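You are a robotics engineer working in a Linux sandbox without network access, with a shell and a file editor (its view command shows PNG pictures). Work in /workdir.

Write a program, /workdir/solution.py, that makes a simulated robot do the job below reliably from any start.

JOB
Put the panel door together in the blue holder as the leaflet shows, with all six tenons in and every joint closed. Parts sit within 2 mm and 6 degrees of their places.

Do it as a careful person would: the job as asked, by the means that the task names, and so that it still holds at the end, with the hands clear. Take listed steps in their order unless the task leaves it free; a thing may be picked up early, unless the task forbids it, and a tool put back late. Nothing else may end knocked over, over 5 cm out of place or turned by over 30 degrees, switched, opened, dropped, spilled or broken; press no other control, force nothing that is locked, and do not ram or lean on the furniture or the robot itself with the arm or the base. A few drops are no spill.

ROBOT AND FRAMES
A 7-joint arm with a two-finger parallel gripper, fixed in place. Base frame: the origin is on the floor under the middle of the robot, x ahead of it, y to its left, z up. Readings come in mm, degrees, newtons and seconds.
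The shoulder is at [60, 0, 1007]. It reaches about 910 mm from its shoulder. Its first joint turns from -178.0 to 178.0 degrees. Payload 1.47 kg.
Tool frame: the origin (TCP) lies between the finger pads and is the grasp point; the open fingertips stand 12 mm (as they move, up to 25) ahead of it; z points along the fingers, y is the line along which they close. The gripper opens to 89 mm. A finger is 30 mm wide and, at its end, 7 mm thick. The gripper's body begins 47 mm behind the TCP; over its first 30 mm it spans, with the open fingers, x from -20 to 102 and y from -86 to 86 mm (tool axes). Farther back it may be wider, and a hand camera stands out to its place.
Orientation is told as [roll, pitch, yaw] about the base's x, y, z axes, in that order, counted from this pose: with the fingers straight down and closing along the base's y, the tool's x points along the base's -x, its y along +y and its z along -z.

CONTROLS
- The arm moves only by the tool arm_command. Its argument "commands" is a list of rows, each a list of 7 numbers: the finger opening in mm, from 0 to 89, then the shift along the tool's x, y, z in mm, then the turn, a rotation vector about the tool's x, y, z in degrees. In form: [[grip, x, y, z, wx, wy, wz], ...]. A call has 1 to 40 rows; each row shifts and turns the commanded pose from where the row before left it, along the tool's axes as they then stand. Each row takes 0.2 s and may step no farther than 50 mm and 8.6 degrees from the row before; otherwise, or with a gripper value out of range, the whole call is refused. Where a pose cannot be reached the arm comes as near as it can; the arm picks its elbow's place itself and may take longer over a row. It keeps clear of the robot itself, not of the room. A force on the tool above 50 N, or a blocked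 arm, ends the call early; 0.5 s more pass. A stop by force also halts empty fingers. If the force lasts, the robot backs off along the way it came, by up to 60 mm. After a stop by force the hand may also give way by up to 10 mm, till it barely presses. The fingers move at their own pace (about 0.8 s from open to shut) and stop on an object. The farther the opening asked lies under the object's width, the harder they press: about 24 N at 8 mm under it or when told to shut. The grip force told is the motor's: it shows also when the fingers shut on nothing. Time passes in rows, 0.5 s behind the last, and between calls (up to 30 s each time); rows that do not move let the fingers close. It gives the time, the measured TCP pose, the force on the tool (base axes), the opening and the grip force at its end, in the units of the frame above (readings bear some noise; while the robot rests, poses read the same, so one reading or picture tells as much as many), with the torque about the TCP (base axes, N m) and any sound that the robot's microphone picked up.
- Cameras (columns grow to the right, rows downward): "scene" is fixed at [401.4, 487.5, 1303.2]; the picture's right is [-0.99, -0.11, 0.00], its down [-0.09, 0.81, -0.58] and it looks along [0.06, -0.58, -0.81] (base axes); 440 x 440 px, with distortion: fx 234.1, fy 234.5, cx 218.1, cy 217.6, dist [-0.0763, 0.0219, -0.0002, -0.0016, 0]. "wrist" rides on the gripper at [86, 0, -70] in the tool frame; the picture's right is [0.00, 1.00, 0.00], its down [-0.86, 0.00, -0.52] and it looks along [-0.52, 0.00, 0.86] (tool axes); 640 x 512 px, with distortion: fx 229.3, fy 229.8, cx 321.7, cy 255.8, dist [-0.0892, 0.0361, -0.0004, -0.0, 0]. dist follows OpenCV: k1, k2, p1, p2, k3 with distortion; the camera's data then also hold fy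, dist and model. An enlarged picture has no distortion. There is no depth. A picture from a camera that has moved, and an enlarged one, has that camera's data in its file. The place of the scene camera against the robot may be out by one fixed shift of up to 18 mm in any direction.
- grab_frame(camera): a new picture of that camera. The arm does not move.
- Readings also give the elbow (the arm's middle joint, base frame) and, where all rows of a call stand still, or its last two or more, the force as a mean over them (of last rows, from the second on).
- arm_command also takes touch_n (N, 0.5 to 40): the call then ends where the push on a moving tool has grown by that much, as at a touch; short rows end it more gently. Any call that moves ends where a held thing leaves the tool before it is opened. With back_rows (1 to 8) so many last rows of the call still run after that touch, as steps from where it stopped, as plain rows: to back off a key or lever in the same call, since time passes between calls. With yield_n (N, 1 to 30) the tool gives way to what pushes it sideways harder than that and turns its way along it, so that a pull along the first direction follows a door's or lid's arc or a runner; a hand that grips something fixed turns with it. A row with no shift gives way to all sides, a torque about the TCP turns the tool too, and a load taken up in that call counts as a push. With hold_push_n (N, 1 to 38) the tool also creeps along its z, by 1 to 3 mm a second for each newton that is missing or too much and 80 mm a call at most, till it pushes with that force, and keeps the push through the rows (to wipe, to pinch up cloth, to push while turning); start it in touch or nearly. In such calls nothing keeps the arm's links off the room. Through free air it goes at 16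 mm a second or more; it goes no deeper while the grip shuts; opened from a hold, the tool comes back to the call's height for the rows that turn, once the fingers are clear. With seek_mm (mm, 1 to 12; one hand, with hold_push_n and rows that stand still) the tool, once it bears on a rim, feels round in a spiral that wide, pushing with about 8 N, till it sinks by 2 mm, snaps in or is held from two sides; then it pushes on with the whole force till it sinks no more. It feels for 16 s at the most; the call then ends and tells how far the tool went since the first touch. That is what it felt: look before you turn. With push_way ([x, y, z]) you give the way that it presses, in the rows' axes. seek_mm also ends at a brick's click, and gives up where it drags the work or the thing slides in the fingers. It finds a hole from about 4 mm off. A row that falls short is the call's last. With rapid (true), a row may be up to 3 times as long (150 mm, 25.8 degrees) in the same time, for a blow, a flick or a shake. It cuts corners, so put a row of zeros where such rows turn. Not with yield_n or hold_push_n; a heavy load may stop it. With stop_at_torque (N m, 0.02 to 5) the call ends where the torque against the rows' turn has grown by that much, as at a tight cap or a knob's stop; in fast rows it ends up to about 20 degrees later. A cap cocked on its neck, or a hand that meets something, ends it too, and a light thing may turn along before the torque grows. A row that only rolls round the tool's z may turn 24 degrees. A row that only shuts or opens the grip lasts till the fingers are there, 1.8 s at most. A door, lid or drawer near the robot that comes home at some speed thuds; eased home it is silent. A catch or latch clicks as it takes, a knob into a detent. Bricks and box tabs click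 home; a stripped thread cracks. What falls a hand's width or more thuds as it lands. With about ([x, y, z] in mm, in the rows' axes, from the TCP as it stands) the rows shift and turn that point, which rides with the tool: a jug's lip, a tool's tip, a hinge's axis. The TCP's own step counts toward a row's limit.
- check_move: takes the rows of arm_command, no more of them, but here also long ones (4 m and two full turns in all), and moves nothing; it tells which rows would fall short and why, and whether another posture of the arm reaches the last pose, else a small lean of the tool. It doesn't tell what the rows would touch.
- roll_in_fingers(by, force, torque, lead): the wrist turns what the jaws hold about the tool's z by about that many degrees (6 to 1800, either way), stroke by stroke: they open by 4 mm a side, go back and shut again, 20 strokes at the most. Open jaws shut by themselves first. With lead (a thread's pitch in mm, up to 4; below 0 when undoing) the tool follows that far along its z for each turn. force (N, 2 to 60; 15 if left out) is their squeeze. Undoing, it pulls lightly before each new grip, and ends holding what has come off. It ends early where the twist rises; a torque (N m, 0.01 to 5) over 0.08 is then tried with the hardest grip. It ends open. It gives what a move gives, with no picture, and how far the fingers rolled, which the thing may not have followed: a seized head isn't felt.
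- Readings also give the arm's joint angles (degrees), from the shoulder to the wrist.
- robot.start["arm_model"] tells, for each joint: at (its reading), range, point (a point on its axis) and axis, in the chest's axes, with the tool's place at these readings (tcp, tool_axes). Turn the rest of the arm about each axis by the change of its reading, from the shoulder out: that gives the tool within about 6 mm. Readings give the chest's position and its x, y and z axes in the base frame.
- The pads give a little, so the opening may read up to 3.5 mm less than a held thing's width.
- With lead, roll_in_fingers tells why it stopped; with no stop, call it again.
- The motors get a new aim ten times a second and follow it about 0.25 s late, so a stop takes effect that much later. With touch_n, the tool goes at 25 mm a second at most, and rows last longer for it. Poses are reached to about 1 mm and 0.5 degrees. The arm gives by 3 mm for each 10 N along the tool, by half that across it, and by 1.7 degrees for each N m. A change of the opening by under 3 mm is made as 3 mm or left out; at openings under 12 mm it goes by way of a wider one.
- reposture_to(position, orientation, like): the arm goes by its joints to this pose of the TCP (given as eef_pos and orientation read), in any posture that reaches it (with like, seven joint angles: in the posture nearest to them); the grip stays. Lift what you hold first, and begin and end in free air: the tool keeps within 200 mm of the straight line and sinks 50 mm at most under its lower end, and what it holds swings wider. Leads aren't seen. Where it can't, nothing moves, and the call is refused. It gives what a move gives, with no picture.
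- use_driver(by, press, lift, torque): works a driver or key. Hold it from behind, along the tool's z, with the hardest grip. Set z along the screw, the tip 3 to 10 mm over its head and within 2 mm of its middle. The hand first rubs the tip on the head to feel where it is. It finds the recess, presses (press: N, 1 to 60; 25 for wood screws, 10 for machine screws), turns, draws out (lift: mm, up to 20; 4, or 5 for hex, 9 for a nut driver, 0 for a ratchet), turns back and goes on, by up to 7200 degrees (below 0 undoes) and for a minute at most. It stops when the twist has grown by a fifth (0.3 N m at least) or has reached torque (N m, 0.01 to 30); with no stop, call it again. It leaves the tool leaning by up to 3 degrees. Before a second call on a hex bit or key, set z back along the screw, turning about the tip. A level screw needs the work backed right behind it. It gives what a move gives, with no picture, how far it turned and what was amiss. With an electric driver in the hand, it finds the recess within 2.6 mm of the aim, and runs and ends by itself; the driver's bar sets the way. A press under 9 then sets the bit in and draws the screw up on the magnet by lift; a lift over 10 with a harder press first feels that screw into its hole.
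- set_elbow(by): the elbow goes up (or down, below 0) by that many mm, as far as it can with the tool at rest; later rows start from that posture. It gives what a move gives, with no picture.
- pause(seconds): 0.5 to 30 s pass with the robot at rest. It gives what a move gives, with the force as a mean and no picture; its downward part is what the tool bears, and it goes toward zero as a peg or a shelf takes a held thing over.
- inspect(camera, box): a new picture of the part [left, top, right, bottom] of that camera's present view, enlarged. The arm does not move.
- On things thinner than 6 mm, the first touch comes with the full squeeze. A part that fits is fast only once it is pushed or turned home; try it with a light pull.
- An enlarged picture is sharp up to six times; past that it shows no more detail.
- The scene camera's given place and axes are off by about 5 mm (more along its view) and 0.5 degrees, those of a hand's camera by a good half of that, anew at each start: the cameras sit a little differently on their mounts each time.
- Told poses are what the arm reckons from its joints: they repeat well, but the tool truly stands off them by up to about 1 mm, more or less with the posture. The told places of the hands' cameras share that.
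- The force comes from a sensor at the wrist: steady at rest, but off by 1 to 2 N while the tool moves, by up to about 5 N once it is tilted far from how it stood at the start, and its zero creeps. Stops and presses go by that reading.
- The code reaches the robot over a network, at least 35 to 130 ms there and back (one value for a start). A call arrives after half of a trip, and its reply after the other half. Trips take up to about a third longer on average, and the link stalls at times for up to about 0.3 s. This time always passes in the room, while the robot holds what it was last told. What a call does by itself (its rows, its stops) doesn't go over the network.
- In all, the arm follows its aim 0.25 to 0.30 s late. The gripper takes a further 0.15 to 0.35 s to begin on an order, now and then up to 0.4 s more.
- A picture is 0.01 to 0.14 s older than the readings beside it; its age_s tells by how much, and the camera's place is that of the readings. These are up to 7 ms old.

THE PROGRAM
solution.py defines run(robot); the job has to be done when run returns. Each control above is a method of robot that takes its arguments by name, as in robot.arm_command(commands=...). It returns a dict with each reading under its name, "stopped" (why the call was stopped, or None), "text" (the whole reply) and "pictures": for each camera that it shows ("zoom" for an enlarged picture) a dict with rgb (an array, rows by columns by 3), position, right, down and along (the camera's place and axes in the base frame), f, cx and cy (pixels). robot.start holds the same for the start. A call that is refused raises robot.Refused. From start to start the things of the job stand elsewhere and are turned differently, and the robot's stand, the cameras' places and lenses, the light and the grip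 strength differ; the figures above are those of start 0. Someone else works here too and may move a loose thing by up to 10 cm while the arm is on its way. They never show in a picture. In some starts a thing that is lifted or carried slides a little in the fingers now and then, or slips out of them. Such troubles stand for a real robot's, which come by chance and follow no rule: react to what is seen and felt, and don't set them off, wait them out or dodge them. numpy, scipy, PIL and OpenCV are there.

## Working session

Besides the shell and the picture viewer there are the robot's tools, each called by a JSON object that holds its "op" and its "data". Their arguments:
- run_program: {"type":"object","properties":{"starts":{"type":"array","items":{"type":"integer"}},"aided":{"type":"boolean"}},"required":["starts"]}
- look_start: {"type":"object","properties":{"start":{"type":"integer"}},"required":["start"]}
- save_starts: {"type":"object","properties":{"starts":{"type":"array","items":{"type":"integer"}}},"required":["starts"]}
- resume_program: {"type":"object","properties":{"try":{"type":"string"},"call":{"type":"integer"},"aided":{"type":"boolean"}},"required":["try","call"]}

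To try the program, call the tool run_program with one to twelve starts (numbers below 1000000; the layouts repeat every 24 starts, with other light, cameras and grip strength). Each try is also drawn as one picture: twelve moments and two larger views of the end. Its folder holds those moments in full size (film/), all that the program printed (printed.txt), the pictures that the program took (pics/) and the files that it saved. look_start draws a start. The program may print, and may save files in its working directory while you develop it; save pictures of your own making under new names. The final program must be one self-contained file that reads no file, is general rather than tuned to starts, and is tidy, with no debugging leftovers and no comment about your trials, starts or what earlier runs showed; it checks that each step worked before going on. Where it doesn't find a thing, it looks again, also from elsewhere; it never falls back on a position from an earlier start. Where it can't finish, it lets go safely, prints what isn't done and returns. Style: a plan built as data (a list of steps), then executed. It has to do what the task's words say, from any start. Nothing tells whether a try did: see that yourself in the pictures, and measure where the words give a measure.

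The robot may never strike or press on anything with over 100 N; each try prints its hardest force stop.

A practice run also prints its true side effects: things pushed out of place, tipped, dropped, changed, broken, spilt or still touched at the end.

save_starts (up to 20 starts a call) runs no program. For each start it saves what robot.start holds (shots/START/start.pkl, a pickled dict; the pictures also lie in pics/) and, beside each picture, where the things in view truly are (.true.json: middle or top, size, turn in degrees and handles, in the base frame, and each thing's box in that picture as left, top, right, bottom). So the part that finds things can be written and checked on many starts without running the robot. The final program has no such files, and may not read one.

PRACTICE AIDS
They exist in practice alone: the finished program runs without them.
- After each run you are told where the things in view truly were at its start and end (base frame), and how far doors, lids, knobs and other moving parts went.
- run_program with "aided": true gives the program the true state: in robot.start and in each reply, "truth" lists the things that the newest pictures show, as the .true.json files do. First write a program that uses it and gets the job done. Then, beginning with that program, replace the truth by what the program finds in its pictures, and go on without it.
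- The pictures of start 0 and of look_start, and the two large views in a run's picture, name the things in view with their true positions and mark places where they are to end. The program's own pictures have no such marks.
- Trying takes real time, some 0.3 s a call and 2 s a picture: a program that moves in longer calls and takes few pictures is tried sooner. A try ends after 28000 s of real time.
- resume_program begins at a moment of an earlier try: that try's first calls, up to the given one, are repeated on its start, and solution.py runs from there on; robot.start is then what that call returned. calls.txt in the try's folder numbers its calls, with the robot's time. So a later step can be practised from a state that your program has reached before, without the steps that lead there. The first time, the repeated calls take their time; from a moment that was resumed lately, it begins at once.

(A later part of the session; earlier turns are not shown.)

```bash
cd /workdir/dev; cat p6*.py p7*.py
```

```text
# ---------------------------------------------------------------- planning grasps and routes

# In the holder's frame: the table, and the room beyond its end that the hand keeps out of.
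FURNITURE = Boxes.spanning((-460, 1500, -280, 700, -80, TABLE_TOP), (-1500, -515, -190, 700, -80, 135))
# Where the fingertips may come on each kind of part; the least area for a firm grip, and one that makes it sure.
HOLDS = {
    STILE: ([X * x for x in (0, 25, -25, 50, -50)], 250, 550),
    END_RAIL: ([Z * z for z in (46, -46, 34, -34, 20, -20)], 200, 700),
    MIDDLE_RAIL: ([Z * z for z in (46, -46, 34, -34, 20, -20)], 200, 700),
    PANEL: ([np.array([x, 0, z]) for x in (0, 30, -30) for z in (52, -52, 62, -62)], 250, 650),
    TENON: ([np.array([x, 0, z]) for x in (0, 4, -4) for z in (9, -9, 5, -5)], 140, 340),
}
# A tenon that lies flat can only be pinched with the fingertips' corners, at these places.
PINCHES = {TENON: [np.array([0, y, z]) for y in (3, -3) for z in (10, -10)]}
PAD = np.array([(x, 0, -z) for x in np.arange(-14, 15, 2) for z in np.arange(3, 37, 2)], float)
FINGER_ROOM = 11.0
STAND_OFF = 55.0
LIFT = 35.0
HOVER = 14.0


def raised(poses, height):
    return shift(Z * height) @ poses


def backed(tools, length=STAND_OFF):
    return tools @ shift(-Z * length)


@dataclass
class Grasp:
    """The tool's pose and the middle of the contact, both in the part's frame."""
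    tool: np.ndarray
    contact: np.ndarray
    width: float
    firm: bool
    cost: float

    @property
    def opening(self):
        return self.width + FINGER_ROOM


@cache
def grasps_of(shape):
    holds, firm_area, sure_area = HOLDS[shape]
    thin, middling, long = np.argsort(shape.half)
    grasps = []
    for axis, side, turn in itertools.product((thin, middling), (1, -1), range(0, 360, 15)):
        width, closing = 2 * shape.half[axis], np.eye(3)[axis] * side
        approach = carry(spin(closing * turn), np.eye(3)[long])
        axes = np.c_[np.cross(closing, approach), closing, approach]
        tips = [(hold + approach * bite, firm_area) for hold in holds for bite in (-9, -6, -3, 0, 3, 6, 10)]
        tips += [(pinch + axes[:, 0] * corner, 10) for pinch in PINCHES.get(shape, ()) for corner in (15, -15)]
        for tip, least_area in tips if width < 50 else ():
            pad = carry(frame(axes, tip), PAD)
            pad = pad[shape.hull.contain(pad)]
            area, tool = 4 * len(pad), backed(frame(axes, tip), fingertip(width))
            if area > least_area and (HAND_BODY + HAND_CAMERA).at(tool).clearance(shape.hull) > 6:
                cost = 3 * max(0, 1 - area / sure_area) + 0.1 * area / sure_area + 0.8 * (axis == middling)
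                grasps.append(Grasp(tool, pad.mean(0), width, area > firm_area, cost))
    return grasps


@dataclass
class Transfer:
    """A way to bring a part to a goal: the grasp, and the part's pose at the goal."""
    grasp: Grasp
    goal: np.ndarray
    cost: float

    @property
    def tool(self):
        return self.goal @ self.grasp.tool


class Planner:
    """Finds poses and paths that the arm can reach and that keep clear of given obstacles."""

    def __init__(self, kinematics):
        self.kinematics = kinematics

    def reaches(self, tools):
        return (self.kinematics.spare_reach(tools) > 12) & (np.abs(self.kinematics.twist(tools)) < 135)

    def room(self, tool, carried, obstacles):
        """The clearance of the arm's end, with the boxes that ride on the tool."""
        return (carried.at(tool) + self.kinematics.forearm(tool)).clearance(obstacles)

    def posture_costs(self, shape, pose, rise):
        """For each grasp, how awkward it is to hold a part so; infinite beyond the arm's reach or under the part."""
        grasps, floor = grasps_of(shape), shape.hull.at(pose).corners()[:, 2].min()
        tools = pose @ np.array([grasp.tool for grasp in grasps])
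        levers = np.linalg.norm(np.array([grasp.contact for grasp in grasps]) @ pose[:2, :3].T, axis=1)
        costs = ((lean_of(tools) / 35) ** 2 + levers * shape.half.prod() / 1e6
                 + np.abs(self.kinematics.twist(tools)) / 600)
        within = self.reaches(np.array([tools, raised(tools, rise), backed(tools)])).all(0)
        tips = tools[:, 2, 3] + tools[:, 2, 2] * 24 - np.abs(tools[:, 2, 0]) * 15
        return np.where(within & (lean_of(tools) < 62) & (tips > floor), costs, np.inf)

    def tightness(self, tool, grasp, obstacles, rise):
        """The cost of little room for the hand at a grasp, on coming and on leaving."""
        opened, closed = hand_boxes(grasp.opening), hand_boxes(grasp.width)
        room = np.inf
        for stop, hand in [(tool, opened + closed), (backed(tool, STAND_OFF / 2), opened), (backed(tool), opened),
                           (raised(tool, rise / 2), closed), (raised(tool, rise), closed)]:
            room = min(room, self.room(stop, hand, obstacles))
            if room < (1.5 if grasp.firm else 0.5):
                return np.inf
        return 0.3 * max(0, 7 - room)

    def transfer(self, shape, pose, goals, rise, obstacles, firm=True):
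        """The best transfer of a part to one of the goals, which it enters from `rise` above; or None."""
        grasps = grasps_of(shape)
        goals = [goal @ turn for goal in goals for turn in shape.symmetries]
        costs = (np.array([grasp.cost if grasp.firm or not firm else np.inf for grasp in grasps])
                 + self.posture_costs(shape, pose, LIFT) / 2
                 + np.array([self.posture_costs(shape, goal, rise) for goal in goals]))
        best, picks = Transfer(None, None, np.inf), {}
        for i, j in zip(*np.unravel_index(np.argsort(costs, axis=None), costs.shape)):
            if costs[i, j] >= best.cost - 0.05:
                break
            if j not in picks:
                picks[j] = self.tightness(pose @ grasps[j].tool, grasps[j], obstacles, LIFT)
            cost = costs[i, j] + picks[j]
            if cost < best.cost:
                cost += self.tightness(goals[i] @ grasps[j].tool, grasps[j], obstacles, rise)
            if cost < best.cost:
                best = Transfer(grasps[j], goals[i], cost)
        return best if best.grasp else None

    def drawn_in(self, pose):
        """The pose, brought towards the robot until it is within reach."""
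        inward = unit((self.kinematics.shoulder - pose[:3, 3]) * (1, 1, 0))
        for _ in range(60):
            if self.kinematics.spare_reach(pose) > 12:
                break
            pose = shift(inward * 6) @ pose
        return pose

    def route(self, start, end, carried, obstacles, least_height):
        """The lowest path from one pose to another that keeps well clear, or None."""
        def clear(poses, margin):
            return all(self.room(pose, carried, obstacles) >= margin for pose in poses)

        snug = [min(self.room(pose, carried, obstacles) - 0.5, 6) for pose in (start, end)]
        for margin, rise in itertools.product((24, 10), range(0, 330, 20)):
            height = max(min(start[2, 3], end[2, 3]), least_height) + rise
            first, last = (self.drawn_in(raised(pose, max(0, height - pose[2, 3]))) for pose in (start, end))
            if not clear([first, last], margin):
                continue
            across = [self.drawn_in(pose) for pose in self.kinematics.sweep(first, last)]
            finely = [pose for pair in zip([first] + across, across) for pose in straight(*pair, 18)]
            if (clear(finely, margin) and clear(straight(start, first, 10), snug[0])
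                    and clear(straight(last, end, 10), snug[1])):
                return straight(start, first) + across + straight(last, end)
        return None


# ---------------------------------------------------------------- looking

KIT = {STILE: 2, MIDDLE_RAIL: 1, END_RAIL: 2, PANEL: 2, TENON: 6}
RAILS = (MIDDLE_RAIL, END_RAIL)
# Places over the table for wide views: x and y in the holder's frame, and the tool's outward lean.
STATIONS = [(300, -170, 15), (140, -100, 22), (-40, -110, 28), (-230, -70, 35), (-400, -130, 30), (-260, -250, 15)]
MORE_STATIONS = [(-330, 20, 20), (-130, 60, 10), (90, 60, 10), (330, 30, 20), (170, -270, 0), (-60, -270, 0)]
STATION_HEIGHT = 300.0
# The empty hand passes over the tallest loose part, since that may have been moved.
TRAVEL_HEIGHT = 160.0


class Camera:
    """The wrist camera, with what has been learnt about its mount and its colours."""

    def __init__(self, arm):
        self.arm, self.mount, self.board_tint = arm, np.eye(4), (-0.05, -0.1)
        self.first = self.view(arm.robot.start["pictures"]["wrist"])

    def view(self, picture):
        return View(picture, self.arm.tool, self.arm.gap + 1, self)

    def wide(self):
        return self.view(self.arm.robot.grab_frame(camera="wrist")["pictures"]["wrist"])

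    def zoom(self, points):
        """An enlarged view of as many of the points as the camera has before it."""
        size = np.array(self.first.rgb.shape[1::-1])
        pixels = np.clip(self.first.project(carry(self.first.tool @ inverse(self.arm.tool), points)), 0, size)
        half = size / 2 * np.clip(((np.ptp(pixels, axis=0) + 16) / size).max(), 1 / 6, 1)
        middle = np.clip((pixels.min(0) + pixels.max(0)) / 2, half, size - half)
        box = np.r_[middle - half, middle + half].round().astype(int).tolist()
        return self.view(self.arm.robot.inspect(camera="wrist", box=box)["pictures"]["zoom"])

    def calibrate(self, holder, views):
        """Finds the mount from the fixtures and the open fingers; returns the holder's pose, or None."""
        fit = fit_edges(FIXTURES, holder, views, (3, 3, 5, 0.2, 0.1, 0.4, 3, 3, 5, 0.3, 0.3, 0.3))
        self.mount = fit.mount @ self.mount
        fingers = self.zoom(carry(self.arm.tool, FINGERS.edges.reshape(-1, 3)))
        fingers.hand = Boxes()
        for spread in (2.5, 0.5):
            pads = fit_edges(FINGERS, fingers.tool, [fingers], [spread] * 3 + [0.01] * 3)
            held = 0.01 if pads.support > 0.85 else spread
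            if pads.support > 0.85:
                self.mount = inverse(pads.pose) @ fingers.tool @ self.mount
            fit = fit_edges(FIXTURES, levelled(fit.pose), views,
                            [spread] * 3 + [0.1, 0.05, 0.3] + [held] * 3 + [0.3] * 3)
            self.mount = fit.mount @ self.mount
        if fit.support < 0.6:
            self.mount = np.eye(4)
            return None
        bare = carry(fit.pose, [(x, y, BOARD_TOP) for x in range(-200, 200, 10) for y in (-60, 60, 85)])
        self.board_tint = np.median(np.concatenate(
            [sample(tints(view), view.project(bare))[view.sees(bare, Boxes())] for view in views]), axis=0)
        return levelled(fit.pose)


def levelled(pose, limit=1.5):
    """The pose with one axis set truly upright, if it nearly is."""
    axis = pose[:3, np.argmax(np.abs(pose[2, :3]))]
    axis = axis * np.sign(axis[2])
    tilt = angle_between(axis, Z)
    turn = spin(unit(np.cross(axis, Z)) * tilt * (tilt < limit))
    return frame((turn @ pose)[:3, :3], pose[:3, 3])


def leeway(shape, length):
    """The spread of a pose that moves the shape's corners by about that length."""
    return np.r_[[length] * 3, np.degrees(0.7 * length / np.sqrt((shape.half ** 2).sum() - shape.half ** 2))]


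def around(point, size):
    return point + CORNERS * size


@dataclass(eq=False)
class Part:
    shape: Shape
    pose: np.ndarray
    seat: object = None


class Workplace:
    """What is known about the things on the table, and the ways to learn it."""

    def __init__(self, arm):
        self.arm, self.camera, self.planner = arm, Camera(arm), Planner(arm.kinematics)
        self.holder = self.leaflet = None
        self.parts = []
        self.load = Boxes()

    def things(self, *without):
        things = [(shape, self.holder) for shape in (HOLDER, RACKS, BOARD)]
        if self.leaflet is not None:
            things.append((LEAFLET, self.leaflet))
        return things + [(part.shape, part.pose) for part in self.parts if part not in without]

    def screens(self, *without):
        return sum((shape.solid.at(pose) for shape, pose in self.things(*without)), Boxes())

    def obstacles(self, *without):
        solids = [(shape.hull if shape in KIT else shape.solid).at(pose) for shape, pose in self.things(*without)]
        return sum(solids, FURNITURE.at(self.holder))

    def route_to(self, pose):
        carried = hand_boxes(self.arm.gap) + self.load
        if self.arm.opening > self.arm.gap + 3 or not len(self.load.poses):
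            carried = carried + finger_boxes(self.arm.opening)
        far = np.linalg.norm((pose - self.arm.aim)[:2, 3]) > 100 and not len(self.load.poses)
        return self.planner.route(self.arm.aim, pose, carried, self.obstacles(),
                                  self.holder[2, 3] + TRAVEL_HEIGHT * far)

    def travel(self, pose, path=None):
        path = path or self.route_to(pose)
        if path is None:
            raise Setback("there is no free way for the hand")
        if not self.arm.follow(path + [pose]):
            raise Setback(f"the arm was stopped on its way ({self.arm.stopped})")
        self.arm.resync()
        self.arm.keep_elbow_up()

    def outlook(self, place, lean):
        """The tool over a place, leaning away from the robot, with its camera on the far side."""
        bearing = self.arm.kinematics.bearing(place)
        return self.planner.drawn_in(tool_pose(place, bearing + 180, carry(spin(Z * bearing), -Y * lean)[:2]))

    def stations(self, places=STATIONS):
        poses = [self.outlook(carry(self.holder, (x, y, STATION_HEIGHT)), lean) for x, y, lean in places]
        return [pose for pose in poses if self.planner.room(pose, hand_boxes(WIDE_OPEN), self.obstacles()) > 12]

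    def wide_views(self, places=STATIONS):
        self.arm.opening = WIDE_OPEN
        stations, views = self.stations(places), []
        if stations and distance(self.arm.aim, stations[-1])[0] < distance(self.arm.aim, stations[0])[0]:
            stations.reverse()
        for station in stations:
            self.travel(station)
            views.append(self.camera.wide())
        return views

    def close_views(self, points):
        """Enlarged views of the points, from the two nearest stations that have them in sight."""
        def remoteness(station):
            local = carry(self.camera.first.tool @ inverse(station), points)
            eye = carry(station, CAMERA_PLACE)
            hidden = ~self.camera.first.sees(local, Boxes()) | self.screens().hide(points, eye)
            return np.linalg.norm(points.mean(0) - eye) + 500 * hidden.mean()

        views = []
        for station in sorted(self.stations(STATIONS + MORE_STATIONS), key=remoteness)[:2]:
            self.travel(station)
            views.append(self.camera.zoom(points))
        return views

    def look_at(self, point, tool, size, height=110):
        """An enlarged view round a point, with the tool turned as given and as near as is safe."""
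        for extra in range(0, 240, 20):
            pose = self.planner.drawn_in(shift(point - carry(tool, (0.4 * extra, 0, height + extra))) @ tool)
            if self.planner.room(pose, hand_boxes(self.arm.opening), self.obstacles()) > 15:
                self.travel(pose)
                return self.camera.zoom(around(point, size))
        raise Setback("there is no room for a close look")

    def find_fixtures(self):
        """Finds the holder and calibrates the camera on it; returns the wide views taken for that."""
        shoulder = self.arm.kinematics.shoulder
        self.arm.opening = WIDE_OPEN
        self.arm.move(raised(self.arm.aim, max(0, shoulder[2] + 85 - self.arm.aim[2, 3])))
        for radius, bearing in itertools.product((415, 330, 520), (8, 35, -20, 65, -50)):
            self.arm.reposture(self.outlook(shoulder + carry(spin(Z * bearing), (radius, 0, 85)), 15))
            self.holder = find_holder(self.camera.wide())
            if self.holder is not None:
                views = self.wide_views()
                self.holder = self.camera.calibrate(self.holder, views)
                if self.holder is not None:
                    return views
        raise Setback("the holder was not found")

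    def missing(self, *shapes):
        return sum(KIT[shape] for shape in shapes) - sum(part.shape in shapes for part in self.parts)

    def forget_moved(self, views):
        """Forgets the parts that the views show to be gone; tells whether there were any."""
        gone = []
        for part in self.parts:
            fill = Evidence(views, part.shape.colour, self.things(part)).fill(part.shape, part.pose)
            if fill is not None and fill < (-0.4 if part.shape is TENON else 0.1):
                gone.append(part)
        self.parts = [part for part in self.parts if part not in gone]
        return bool(gone)

    def take_stock(self, likely):
        """Brings the list of parts up to date. Places where a shape is likely to be are looked at first."""
        views = self.find_fixtures() if self.holder is None else self.wide_views()
        self.leaflet = next((pose for pose in (find_leaflet(views, self.holder), self.leaflet)
                             if pose is not None), None)
        self.forget_moved(views)
        for shape, poses in [(TENON, TENON_SOCKETS), (PANEL, PANEL_SLOTS), *likely]:
            self.look_for(shape, [self.holder @ pose for pose in poses])
        self.search_table(views)
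        if self.missing(*KIT):
            self.search_table(views + self.wide_views(MORE_STATIONS))

    def look_for(self, shape, poses):
        """Adds the parts that close views show at these poses."""
        poses = [pose for pose in poses if not any(
            part.shape.hull.at(part.pose).contain(pose[None, :3, 3] + Z * 2)[0] for part in self.parts)]
        if poses and self.missing(shape):
            views = self.close_views(carry(shift(Z * 3), shape.hull.at(*poses).corners()))
            for pose in poses:
                fit = fit_edges(shape, pose, views, leeway(shape, 1.2), self.screens())
                if fit.support > 0.75 and fit.points > 40 and self.missing(shape):
                    self.parts.append(Part(shape, levelled(fit.pose)))

    def search_table(self, views):
        """Adds the missing parts that the wide views show anywhere on the table."""
        found = []
        for shapes in ((STILE,), RAILS, (PANEL,), (TENON,)):
            shape, lookalikes = shapes[0], []
            step = max(3.0, 0.7 * shape.half.min())
            points = carry(self.holder, np.mgrid[-460:520:step, -280:330:step, TABLE_TOP + 2:step + min(
                130, 2 * shape.half.max() + 25):step].reshape(3, -1).T)
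            while self.missing(*shapes) and len(lookalikes) < 3:
                fit = self.search(shape, views, points, lookalikes)
                if fit is None:
                    break
                rough = fit.pose
                if shape.colour == "pale":
                    nearby = points[np.linalg.norm(points - rough[:3, 3], axis=1) < shape.half.max() + 12]
                    fit = self.search(shape, self.close_views(around(rough[:3, 3], shape.half.max() + 8)), nearby)
                if fit and fit.support > 0.6:
                    found.append(Part(shape, levelled(fit.pose)))
                    self.parts.append(found[-1])
                else:
                    lookalikes.append((shape, rough))
        for part in found:
            if part.shape is STILE:
                self.tell_sides(part, views)
            elif part.shape in RAILS:
                self.tell_grooves(part)

    def search(self, shape, views, points, lookalikes=()):
        """The best fit of the shape to its colour at any of the points, leaving known things aside; or None."""
        evidence = Evidence(views, shape.colour, [*self.things(), *lookalikes])
        plain = shape if shape.colour == "pale" else shape.only(blocks(centred(shape.half)), shape.hull)
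        fits = [fit_edges(plain, pose, views, leeway(shape, 2), evidence.solid)
                for pose in evidence.search(shape, points, self.holder[2, 3] + TABLE_TOP)]
        fits = [fit for fit in fits if (evidence.fill(shape, fit.pose) or 0) > (0.1 if shape is TENON else 0.45)]
        return max(fits, key=lambda fit: fit.support * evidence.cover(shape, fit.pose[None])[0][0], default=None)

    def tell_sides(self, stile, views):
        """Turns a stile's pose so that its mortises are where the views show them."""
        def merit(pose):
            seen, shown = edge_votes(STILE, STILE_SLOTS, pose, views, screens)
            return 2 * shown - seen

        screens = self.screens(stile)
        pose = max((stile.pose, stile.pose @ spin(X * 180)), key=merit)
        stile.pose = levelled(fit_edges(STILE, pose, views, leeway(STILE, 1) * (4, 1, 1, 1, 1, 1), screens).pose)

    def tell_grooves(self, rail):
        """Looks at a rail's end until it is clear which of its sides are grooved."""
        def slant(station):
            sight = unit(carry(station, CAMERA_PLACE) - rail.pose[:3, 3])
            return -abs(sight @ rail.pose[:3, 2])

        screens, views = self.screens(rail), []
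        for station in sorted(self.stations(), key=slant):
            self.travel(station)
            views.append(self.camera.zoom(rail.shape.hull.at(rail.pose).corners()))
            rail.pose = levelled(fit_edges(MIDDLE_RAIL, rail.pose, views, leeway(MIDDLE_RAIL, 1), screens).pose)
            sides = [rail.pose, rail.pose @ spin(Z * 180)]
            seen, shown = np.transpose([edge_votes(MIDDLE_RAIL, RAIL_GROOVE, side, views, screens) for side in sides])
            shares = shown / np.maximum(seen, 1)
            if len(views) > 1 and seen.min() >= 10 and np.abs(shares - 0.45).min() > 0.2 and shares.max() > 0.45:
                break
        rail.shape = MIDDLE_RAIL if shares.min() > 0.45 else END_RAIL
        rail.pose = sides[np.argmax(shares)]

    def refit(self, part, views):
        """Fits a loose part anew. One that rests on the board or the table is level, and its height is known."""
        shape, screens = part.shape, self.screens(part)
        spread = leeway(shape, 1.2) * (4 if shape is STILE else 1, 1, 1, 1, 1, 1)
        free = fit_edges(shape, part.pose, views, spread, screens)
        pose = levelled(free.pose, 4)
        upright = np.abs(pose[2, :3]) > 0.9999
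        bottom = shape.hull.at(pose).corners()[:, 2].min() - self.holder[2, 3]
        lift = min(BOARD_TOP - bottom, TABLE_TOP - bottom, key=abs)
        if upright.any() and abs(lift) < 3:
            spread = np.r_[np.where(upright, 0.25, 0.8), np.where(upright, spread[3:], 0.05)]
            if shape is PANEL:
                spread[3] = 1.5
            resting = fit_edges(shape, raised(pose, lift), views, spread, screens)
            if resting.support > free.support - 0.1:
                return resting.pose
        return free.pose

    def examine(self, part, grasp):
        """Measures a part closely, ending with the hand before it."""
        shape, tool = part.shape, part.pose @ grasp.tool
        long = shape is STILE and abs(part.pose[2, 0]) < 0.5
        spots = carry(part.pose, [X * 150, X * -150] if long else [grasp.contact])
        size = min(shape.half.max() + 6, 45)
        views = [self.look_at(spot, tool, size, 90) for spot in self.nearest_first(spots)]
        if self.forget_moved([self.camera.wide()]):
            raise Setback("a part has been moved")
        self.travel(backed(tool))
        views.append(self.camera.zoom(around(carry(part.pose, grasp.contact), size)))
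        part.pose = self.refit(part, views)
        if fit_edges(shape, part.pose, views[-1:], leeway(shape, 0.3), self.screens(part)).support < 0.65:
            self.parts.remove(part)
            raise Setback(f"the {shape.name} is not where it was")

    def measure_seat(self, seat, tool):
        """Looks at what is to take a part; returns how it stands off the drawing."""
        mouths = carry(self.holder, seat.mouths)
        hosts = [part for part in self.parts
                 if part.seat and part.shape.hull.grown(10).at(part.pose).contain(mouths).any()]
        host = assembly([(part.shape, part.seat.pose) for part in hosts] or [(HOLDER, np.eye(4))])
        # Seen from as far as the held part's end will be, errors of the camera's mount cancel out.
        height = np.linalg.norm(raised(tool, seat.depth + HOVER)[:3, 3] - mouths.mean(0))
        views = [self.look_at(mouth, tool, (28, 28, 10), height) for mouth in self.nearest_first(mouths)]
        fit = fit_edges(host, self.holder, views, (1.2, 1.2, 0.25, 0.1, 0.05, 0.4),
                        self.screens(*hosts).grown(-0.3), frame(self.holder[:3, :3], mouths.mean(0)))
        if fit.support > 0.55:
            return fit.pose @ inverse(self.holder)
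        if self.forget_moved([self.camera.wide()]):
            raise Setback("a part has been moved")
        return np.eye(4)

    def nearest_first(self, points):
        return sorted(points, key=lambda point: np.linalg.norm(point - self.arm.aim[:3, 3]))
```

```bash
cd /workdir/dev; cat p8*.py; cat debug.py; cat build.sh st.py
```

```text
# ---------------------------------------------------------------- the plan

@dataclass(eq=False)
class Seat:
    """Where a part belongs in the holder's frame, how deep it slides in, and where it enters.

    A part with a drop is let go that far above its seat, which leaves room for a deeper grip.
    """
    shape: Shape
    pose: np.ndarray
    depth: float
    mouths: list
    drop: float = 0.0


@dataclass
class Step:
    title: str
    seats: list


JOINTS = (-JOINT_SPACING, 0, JOINT_SPACING)
PLAN = [
    Step("lower stile into the holder",
         [Seat(STILE, shift(0, 0, 20), 17.5, [(x, 0, 12) for x in (-150, 150)])]),
    Step("three tenons into the lower stile",
         [Seat(TENON, shift(x, 0, 39.5), 18.5, [(x, 0, 40)], 5) for x in JOINTS]),
    Step("three rails onto the tenons, grooves inward",
         [Seat(END_RAIL if x else MIDDLE_RAIL, shift(x, 0, 102.5) @ spin(Z * 180 * (x > 0)), 17.5, [(x, 0, 48)])
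          for x in JOINTS]),
    Step("two panels down the grooves",
         [Seat(PANEL, shift(x, 0, 101.5), 132.5, [(x + side, 0, 165) for side in (-70, 70)]) for x in (-75, 75)]),
    Step("three tenons into the rails",
         [Seat(TENON, shift(x, 0, 164.5), 18.5, [(x, 0, 165)], 6) for x in JOINTS]),
    Step("upper stile onto the tenons",
         [Seat(STILE, shift(0, 0, 185) @ spin(X * 180), 17.5, [(x, 0, 172) for x in (-150, 150)])]),
]


# ---------------------------------------------------------------- doing the job

SEATING_TOLERANCE = 1.5
# Sideways shifts of the aim, along and through the door, for one attempt after another.
PROBES = [(0, 0), (0, 0), (1.2, 0), (-1.2, 0), (0, 0.9), (0, -0.9), (2.4, 0), (-2.4, 0), (0, 1.8), (0, -1.8)]
MOST_SETBACKS = 3


class Joiner:
    """Carries out the plan, one part after another."""

    def __init__(self, robot):
        self.arm = Arm(robot)
        self.place = Workplace(self.arm)
        self.camera, self.planner = self.place.camera, self.place.planner
        self.held = self.grasp = self.grip = None
        self.closed_up = False

    def open_seats(self, step):
        return [seat for seat in step.seats if all(part.seat is not seat for part in self.place.parts)]

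    def loose(self):
        return [part for part in self.place.parts if part.seat is None]

    def fitting(self, shape, pose, seat, obstacles):
        """The best transfer of a part to a seat, or None."""
        if seat.shape is not shape:
            return None
        goal = raised(self.place.holder @ seat.pose, seat.drop)
        return self.planner.transfer(shape, pose, [goal], seat.depth + HOVER - seat.drop, obstacles)

    def free_spots(self, part, obstacles):
        """Free places on the board for a part, each as the poses that it could take there; the best first."""
        shape, holder = part.shape, self.place.holder
        standing = Boxes(*(values[obstacles.corners()[:, 2].reshape(-1, 8).max(1) > holder[2, 3] - 5]
                           for values in (obstacles.poses, obstacles.halves)))
        if shape is PANEL:
            yield [holder @ slot for slot in PANEL_SLOTS if not standing.contain(carry(holder @ slot, [Z]))[0]]
            return
        for resting in RESTING:
            height = BOARD_TOP + np.abs(resting[2, :3]) @ shape.half
            poses = [holder @ shift(x, y, height) @ spin(Z * yaw) @ resting
                     for x in range(-360, 361, 40) for y in range(-200, 81, 20) for yaw in (0, 90)]
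            rooms = [shape.hull.at(pose).clearance(standing + shape.hull.at(part.pose), 45)
                     - np.linalg.norm(pose[:2, 3] - self.arm.kinematics.shoulder[:2]) / 100 for pose in poses]
            for index in np.argsort(rooms)[::-1][:12:2]:
                turned = [frame((spin(Z * turn) @ poses[index])[:3, :3], poses[index][:3, 3])
                          for turn in range(0, 360, 45)]
                yield [pose for pose in turned if shape.hull.at(pose).clearance(standing) > 8]

    def parking(self, part, seats):
        """A transfer to a free spot from where the part can go to one of the seats, if any are given."""
        obstacles = self.place.obstacles(part)
        for goals in filter(None, self.free_spots(part, obstacles)):
            transfer = self.planner.transfer(part.shape, part.pose, goals, LIFT, obstacles, firm=False)
            if transfer and (not seats or any(
                    self.fitting(part.shape, transfer.goal, seat, obstacles) for seat in seats)):
                return transfer
        return None

    def advance(self, seats):
        """Fits one part into one of the seats, or moves a part so that this becomes possible."""
        parts = [part for part in self.loose() if any(seat.shape is part.shape for seat in seats)]
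        if not parts:
            raise Setback(f"no {seats[0].shape.name} is in sight")
        transfers = [[self.fitting(part.shape, part.pose, seat, self.place.obstacles(part)) for seat in seats]
                     for part in parts]
        costs = np.array([[transfer.cost if transfer else np.inf for transfer in row] for row in transfers])
        # Awkward seats and awkward parts go first, while there is most room; spare parts may wait.
        pairs = [(column.argmin(), j) for j, column in enumerate(costs.T)]
        if len(parts) <= len(seats) or np.isinf(costs).all():
            pairs += [(i, row.argmin()) for i, row in enumerate(costs)]
        tried = []
        for i, j in sorted(pairs, key=lambda pair: -costs[pair]):
            if transfers[i][j]:
                return self.fit_part(parts[i], transfers[i][j], seats[j])
            if np.isinf(costs[i]).all() and i not in tried:
                tried.append(i)
                if transfer := self.parking(parts[i], seats):
                    return self.park(parts[i], transfer)
        for part, other, seat in itertools.product(parts, self.loose(), seats):
            if other is not part and self.fitting(part.shape, part.pose, seat, self.place.obstacles(part, other)):
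                if transfer := self.parking(other, ()):
                    return self.park(other, transfer)
        raise Setback(f"no {parts[0].shape.name} can be taken as it lies")

    def fit_part(self, part, transfer, seat):
        self.arm.opening = transfer.grasp.opening
        goal = self.place.measure_seat(seat, transfer.tool) @ raised(transfer.goal, -seat.drop)
        self.pick(part, transfer.grasp)
        felt = self.insert(goal, seat, 12)
        seen = self.release(goal, (0.7, 0.7, 3, 0.7, 0.4, 0.7))[2, 3] - goal[2, 3]
        part.pose, part.seat = goal, seat
        if max(felt - seat.drop, seen) > SEATING_TOLERANCE:
            self.press_home(part)

    def park(self, part, transfer):
        self.pick(part, transfer.grasp)
        self.set_down(transfer.goal)

    def set_down(self, goal):
        part, pose = self.held, inverse(self.place.holder) @ goal
        self.insert(goal, Seat(part.shape, pose, LIFT - HOVER, [pose[:3, 3]]), 4)
        part.pose = levelled(self.release(goal, leeway(part.shape, 1.5)))

    def pick(self, part, grasp):
        self.arm.opening = grasp.opening
        self.place.examine(part, grasp)
        tool = part.pose @ grasp.tool
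        self.place.parts.remove(part)
        self.arm.move(backed(tool, STAND_OFF - 8))
        self.arm.move(tool, 10, touch_n=5)
        if distance(self.arm.tool, tool)[0] < 3:
            self.arm.set_fingers(0)
        if abs(self.arm.gap - grasp.width) > 3:
            self.let_go(grasp.opening)
            raise Setback(f"the {part.shape.name} was missed")
        # The pads centre the part and square it; along them it stays as it stood.
        slide = difference(self.arm.tool, tool) * (1, 0, 1, 0, 1, 0)
        self.held, self.grasp, self.grip = part, grasp, nudge(slide) @ inverse(grasp.tool)
        self.place.load = part.shape.hull.at(self.grip)
        self.arm.move(raised(self.arm.aim, LIFT), 10, touch_n=15)
        self.check_grip()

    def check_grip(self):
        if self.arm.gap < self.grasp.width - 3:
            name = self.held.shape.name
            self.held, self.place.load = None, Boxes()
            raise Setback(f"the {name} slipped out of the fingers")

    def measure_grip(self):
        """Finds how the part sits in the fingers: it may have slid down, or have been turned."""
        self.check_grip()
        shape, pose, closing = self.held.shape, self.arm.tool @ self.grip, self.arm.tool[:3, 1]
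        contact = carry(pose, self.grasp.contact)
        views = [self.camera.zoom(np.r_[[contact], np.clip(
            shape.hull.at(pose).corners(), contact - (70, 70, 140), contact + 70)])]
        if shape is PANEL:
            corners = carry(pose, CORNERS[CORNERS[:, 1] > 0] * shape.half * (1, 0, 1))
            views += [self.camera.zoom(around(corner, 5))
                      for corner in corners[views[0].sees(corners, shape.hull.grown(-2).at(pose))]]
        level = unit(np.cross(closing, Z))
        axes = frame(np.c_[level, closing, np.cross(level, closing)], contact)
        slid, turned = (fit_edges(shape, pose, views, spread, axes=axes)
                        for spread in ((0.5, 0.5, 2.5, 0.4, 0.2, 0.3), (3, 0.5, 3, 0.4, 3, 0.3)))
        fit = turned if turned.support > slid.support + 0.06 else slid
        if fit.support > 0.5:
            self.grip = inverse(views[0].tool) @ fit.pose
            self.place.load = shape.hull.at(self.grip)

    def above(self, goal):
        return (self.arm.tool @ self.grip - goal)[2, 3]

    def lower(self, height, force):
        """Lowers the held part by that much, unless it bears before; tells whether it got there."""
        end = raised(self.arm.aim, -height)
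        arrived = self.arm.follow(straight(self.arm.aim, end, 3) + [end] * 2, touch_n=force)
        self.check_grip()
        return arrived

    def enters(self, goal, seat):
        """Lowers the part's end into the mouth in two short steps; tells whether it went in freely."""
        force, torque = self.arm.force, self.arm.torque
        for inside in (3.5, 7.5):
            arrived = self.lower(self.above(goal) - seat.depth + inside, 10)
            push, twist = (self.arm.force - force)[2], (self.arm.torque - torque) @ self.arm.tool[:3, 1]
            # A part that is caught at one end would swing in the fingers long before it pushes hard.
            if not arrived or push > 7 or (push > 1 and abs(twist) > 0.17):
                return False
        return True

    def insert(self, goal, seat, force):
        """Slides the held part in, feeling about if it meets the rim; returns how far it stays above its goal."""
        self.place.travel(raised(goal, seat.depth + HOVER) @ inverse(self.grip))
        for probe in PROBES:
            self.measure_grip()
            aim = shift(self.place.holder[:3, :2] @ probe) @ goal
            self.arm.settle_at(raised(aim, seat.depth + 3) @ inverse(self.grip), carry(self.place.holder, seat.mouths))
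            if self.enters(goal, seat):
                self.lower(self.above(goal) - (seat.drop or -2 - force / 2), force)
                return self.above(goal)
            self.arm.move(raised(aim, seat.depth + 8) @ inverse(self.grip), 10)
            self.arm.resync()
        raise Setback(f"the {self.held.shape.name} does not go in")

    def let_go(self, opening):
        self.arm.set_fingers(opening)
        self.held, self.place.load = None, Boxes()
        self.arm.move(backed(self.arm.aim), 15)

    def release(self, goal, spread):
        """Lets go of the part and checks that it stays; returns its pose as seen."""
        part = self.held
        self.let_go(self.grasp.opening)
        view = self.camera.zoom(around(carry(goal, self.grasp.contact), min(part.shape.half.max() + 10, 65)))
        fit = fit_edges(part.shape, goal, [view], spread, self.place.screens().grown(-0.3))
        if fit.support < 0.55:
            raise Setback(f"the {part.shape.name} did not stay in place")
        self.place.parts.append(part)
        return fit.pose

    def press_home(self, part):
        """Presses a part down with the closed fingertips, and feels whether it is in its seat."""
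        self.arm.opening = 0.0
        tips = np.array(oblong(-15, 15, -7, 7))
        tips = np.c_[tips, [fingertip(0)] * 4]
        spots = [(x, 0, 0) for x in JOINTS] if part.shape is STILE else [(0, 0, 0)]
        for spot in self.place.nearest_first(carry(part.pose, spots) + Z * part.shape.half[2]):
            tools = []
            for lean, side in itertools.product(range(0, 31, 10), (0, 180)):
                tool = tool_pose(spot, heading(self.place.holder[:3, 0]) + side, self.place.holder[:2, 0] * lean)
                ends = carry(tool, tips)
                tools.append(shift(spot - ends[ends[:, 2] < ends[:, 2].min() + 0.5].mean(0)) @ tool)
            tool = next((tool for tool in tools if self.planner.reaches(raised(tool, 25))), tools[-1])
            self.place.travel(raised(tool, 25))
            self.arm.move(raised(tool, -14), 3, touch_n=20)
            above = (self.arm.tool - tool)[2, 3]
            self.arm.move(raised(tool, 25 + max(0, above)), 15)
            if above > 2 * SEATING_TOLERANCE:
                part.pose, part.seat = raised(part.pose, above), None
                raise Setback(f"the {part.shape.name} does not go home")

    def free_hand(self):
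        """Puts a part that is still held back where it came from, or else straight down."""
        try:
            self.arm.rest()
            self.check_grip()
            self.set_down(self.held.pose)
        except Setback as setback:
            print(f"Setback: {setback}.")
            if self.held:
                self.arm.move(raised(self.arm.aim, -300), 5, touch_n=4)
                self.let_go(self.grasp.opening)

    def next_seats(self):
        """The open seats of the first step that is not done."""
        return next(filter(None, map(self.open_seats, PLAN)), [])

    def take_stock(self):
        """Looks over the table; a part that turns out to be in an open seat counts as fitted."""
        seats = self.next_seats() if self.place.holder is not None else []
        self.place.take_stock([(seat.shape, [seat.pose]) for seat in seats])
        for seat, part in itertools.product(seats, self.loose()):
            for turn in part.shape.symmetries if part.shape is seat.shape else ():
                goal = self.place.holder @ seat.pose @ turn
                if np.all(np.less(distance(goal, part.pose), (2.5, 4))):
                    part.pose, part.seat = goal, seat

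    def close_up(self):
        """Presses the joints shut and looks the door over."""
        self.press_home(next(part for part in self.place.parts if part.seat is PLAN[-1].seats[0]))
        self.closed_up = True
        if self.place.forget_moved(self.place.wide_views(STATIONS[1:4])):
            raise Setback("a part has left the door")

    def work(self):
        """Does the steps in their order, taking stock anew after each setback; returns what is not done."""
        setbacks, stale = Counter(), True
        while self.next_seats() or not self.closed_up:
            try:
                if stale:
                    self.take_stock()
                stale = False
                self.advance(self.next_seats()) if self.next_seats() else self.close_up()
            except (Setback, self.arm.robot.Refused) as setback:
                print(f"Setback: {setback}.")
                if self.held:
                    self.free_hand()
                stale, progress = True, len(self.place.parts) - len(self.loose())
                setbacks[progress] += 1
                if setbacks[progress] > MOST_SETBACKS:
                    break
        self.arm.move(self.planner.drawn_in(raised(self.arm.aim, 40)), touch_n=10)
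        return [step.title for step in PLAN if self.open_seats(step)] + ["closing the joints"] * (not self.closed_up)


def run(robot):
    undone = Joiner(robot).work()
    for title in undone:
        print(f"Not done: {title}.")
    if not undone:
        print("The door is put together.")


# ======== development harness (not part of the final program)
import pickle, time, sys, traceback
np.set_printoptions(precision=2, suppress=True, linewidth=200)
_LOG = []; _FITS = []; _N = [0, 0.0]; _TRUTH = {}; _PIC = {}
def _log(*a):
    line = '%03d %5.0f ' % tuple(_N) + ' '.join(str(x) for x in a)
    with open('log.txt', 'a') as f: f.write(line + '\n')
_SEEN = []; _JOB = []
def _watch(out):
    held = _JOB and _JOB[0].held
    for t in out['truth']:
        c = np.array(t['centre'], float)
        if not any(w in t['name'] for w in ('rail', 'stile', 'tenon', 'panel', 'leaflet', 'holder', 'board')): continue
        if held and held.shape.name in t['name'] and np.linalg.norm(c - (_JOB[0].arm.tool @ _JOB[0].grip)[:3, 3]) < 4: continue
        if not any(n == t['name'] and np.linalg.norm(c - p) < 2.5 for n, p in _SEEN):
            _SEEN.append((t['name'], c))
            if _N[0] > 20: _log('TRUTH', t['name'], c, {k: v for k, v in t.items() if 'turn' in k or 'tilt' in k or 'yaw' in k})
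_ji = Joiner.__init__
def _jinit(s, r): _ji(s, r); _JOB.append(s)
Joiner.__init__ = _jinit
class _Robot:
    def __init__(s, r):
        s._r = r; s.start = r.start; s.Refused = r.Refused
        if r.start.get('truth'): _watch(r.start)
    def __getattr__(s, name):
        def call(**k):
            _N[0] += 1
            try: out = getattr(s._r, name)(**k)
            except s.Refused as e:
                _log('REFUSED', name, e); raise
            _N[1] = out.get('clock', _N[1])
            for p in (out.get('pictures') or {}).values(): p['call'] = _N[0]
            if out.get('truth'): _watch(out)
            if name in ('set_elbow',): _log(name, k, out['joint angles'])
            if out.get('stopped'): _log('  stop:', out['stopped'][:150].replace('the force on the tool changed by as much as was asked; the commanded pose now lies on the row\'s line, as far along as the tool got', 'touch'), np.array(out['force']), 'gap', out['finger_gap'])
            for w in ('thud', 'click', 'sound', 'crack'):
                if w in out['text'] and name != 'inspect': _log('  SOUND', [l for l in out['text'].split('\n') if w in l][:1]); break
            return out
        return call
_vi = View.__init__
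def _vinit(s, picture, tool, opening, camera):
    _vi(s, picture, tool, opening, camera); s.meta = {k: v for k, v in picture.items() if k != 'rgb'}; s.opening = opening
View.__init__ = _vinit
_fe = fit_edges
def fit_edges(shape, pose, views, spread, screens=Boxes(), axes=None):
    f = _fe(shape, pose, views, spread, screens, axes); who = sys._getframe(1).f_code.co_name
    if who == '<listcomp>': who = sys._getframe(2).f_code.co_name
    a = pose if axes is None else axes
    d = difference(a, f.pose @ inverse(pose) @ a)
    if who == '<genexpr>': who = sys._getframe(2).f_code.co_name
    if who not in ('find_holder', 'find_leaflet', 'search'):
        _log('  fit', who, shape.name, [v.meta.get('call') for v in views][-3:], d, 'sup %.2f n %d' % (f.support, f.points))
    _FITS.append(dict(who=who, name=shape.name, edges=shape.edges, solid=(shape.solid.poses, shape.solid.halves), pose=pose, spread=spread, axes=axes,
                      screens=(screens.poses, screens.halves), views=[(v.meta, v.tool, v.opening) for v in views], mount=views[0].camera.mount,
                      tint=views[0].camera.board_tint, result=f.pose, support=f.support, n=_N[0]))
    return f
def _wrap(cls, name, after):
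    g = getattr(cls, name)
    def h(s, *a, **k):
        r = g(s, *a, **k); after(s, r, *a, **k); return r
    setattr(cls, name, h)
def _before(cls, name, fn):
    g = getattr(cls, name)
    def h(s, *a, **k):
        fn(s, *a, **k); return g(s, *a, **k)
    setattr(cls, name, h)
def _pp(p): return '%s@%s yaw%.0f tilt%.1f' % (p.shape.name, p.pose[:3, 3].round(1), heading(p.pose[:3, 0]), angle_between(p.pose[:3, 2], Z))
_before(Joiner, 'fit_part', lambda s, p, t, seat: _log('FIT', _pp(p), '->', seat.pose[:3, 3], 'w%d lean %.0f/%.0f cost %.1f' % (t.grasp.width, lean_of(p.pose @ t.grasp.tool), lean_of(t.tool), t.cost), t.grasp.contact))
_before(Joiner, 'park', lambda s, p, t: _log('PARK', _pp(p), '->', t.goal[:3, 3], 'w%d lean %.0f/%.0f cost %.1f' % (t.grasp.width, lean_of(p.pose @ t.grasp.tool), lean_of(t.tool), t.cost)))
_W = [0, 0]
def _w0(s, goal, seat): _W[:] = [s.arm.force, s.arm.torque, goal]
_before(Joiner, 'enters', _w0)
_wrap(Joiner, 'enters', lambda s, r, goal, seat: _log('  enters', r))
_wrap(Joiner, 'lower', lambda s, r, h, force: _log('  lower: above %.2f' % s.above(_W[2]), 'off', (s.arm.tool @ s.grip - _W[2])[:2, 3], 'dF', (s.arm.force - _W[0]).round(1), 'dT', (s.arm.torque - _W[1]) @ s.arm.tool[:3, :3]))
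_before(Joiner, 'press_home', lambda s, p: _log('PRESS', _pp(p)))
_wrap(Joiner, 'release', lambda s, r, goal, sp: _log('  released', (r - goal)[:3, 3]))
_wrap(Joiner, 'pick', lambda s, r, p, g: _log('  picked gap', s.arm.gap, 'F', s.arm.force, 'q', s.arm.joints.round()))
_wrap(Arm, 'settle_at', lambda s, r, p, m: _log('  settled', (s.tool - p)[:3, 3], difference(p, s.tool)[3:]))
_wrap(Workplace, 'take_stock', lambda s, r, v: _log('STOCK', s.holder[:3, 3], s.leaflet is not None, [_pp(p) for p in s.parts if p.seat is None and (p.shape is not TENON or p.pose[2, 2] < 0.99)], len(s.parts)))
_ev = edge_votes
def edge_votes(*a):
    r = _ev(*a); _log('  votes', r); return r
_fi = Evidence.fill
def _fill(s, shape, pose):
    r = _fi(s, shape, pose)
    if r is not None and r < 0.3 and sys._getframe(1).f_code.co_name == 'forget_moved': _log('  fill', shape.name, pose[:3, 3].round(), round(r, 2))
    return r
Evidence.fill = _fill
_si = Setback.__init__
def _sinit(s, *a): _log('SETBACK', *a); _si(s, *a)
Setback.__init__ = _sinit
_run = run
def run(robot):
    t0 = time.time()
    try: _run(_Robot(robot))
    except Exception:
        _log(traceback.format_exc()); print(traceback.format_exc()[-600:])
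    pickle.dump(_FITS, open('fits.pkl', 'wb')); _log('END real %.0f cpu %.0f' % (time.time() - t0, time.process_time()))
_STATES = []
def _dump(s, seats):
    W = s.place; seats_all = [q for st in PLAN for q in st.seats]
    _STATES.append(dict(n=_N[0], holder=W.holder, leaflet=W.leaflet, aim=s.arm.aim, mount=s.camera.mount, tint=s.camera.board_tint,
        parts=[(p.shape.name, p.pose, seats_all.index(p.seat) if p.seat else None) for p in W.parts]))
    pickle.dump(_STATES, open('states.pkl', 'wb'))
_before(Joiner, 'advance', _dump)
#!/bin/bash
cd /workdir/dev; cat p[0-9]_*.py > ../solution.py
if [ "$1" != final ]; then cat debug.py >> ../solution.py; fi
python -m pyflakes ../solution.py 2>/dev/null | head; python -m py_compile ../solution.py && wc -l ../solution.py
from off import *
class R:
    class Refused(Exception): pass
SH={s.name:s for s in KIT}; SEATS=[q for st in PLAN for q in st.seats]
def joiner(start):
    r=R(); r.start=pickle.load(open(f'/workdir/shots/{start%24}/start.pkl','rb')); return Joiner(r)
def restore(run,n=None):
    S=pickle.load(open(f'/workdir/runs/{run}/states.pkl','rb')); s=S[-1] if n is None else [s for s in S if s['n']>=n][0]
    j=joiner(int(run.split('start')[1])); W=j.place; W.holder,W.leaflet=s['holder'],s['leaflet']; j.arm.aim=s['aim']
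    W.parts=[Part(SH[n],p,None if i is None else SEATS[i]) for n,p,i in s['parts']]; return j
def why(j,part):
    P=j.planner; G=grasps_of(part.shape); c=P.posture_costs(part.shape,part.pose,LIFT); ok=np.nonzero(np.isfinite(c))[0]
    tools=part.pose@np.array([g.tool for g in G]); print(part.shape.name,part.pose[:3,3],'long axis',part.pose[:3,2],'grasps',len(G),'lean ok',(lean_of(tools)<62).sum(),'reach ok',len(ok))
    obs=j.place.obstacles(part); t=[P.tightness(tools[i],G[i],obs,LIFT) for i in ok]; good=ok[np.isfinite(t)] if len(ok) else []
    print('  free',len(good),sorted(set((int(G[i].width),int(lean_of(tools[i]))) for i in good)))
    if len(ok) and not len(good):
        best=max(ok,key=lambda i:P.room(tools[i],hand_boxes(G[i].opening),obs)); print('  best room',P.room(tools[best],hand_boxes(G[best].opening),obs),G[best].width,lean_of(tools[best]))
        print('  ',[(s.name,round(hand_boxes(G[best].opening).at(tools[best]).clearance(s.solid.at(p)),1)) for s,p in j.place.things(part) if hand_boxes(G[best].opening).at(tools[best]).clearance(s.solid.at(p))<3])
```

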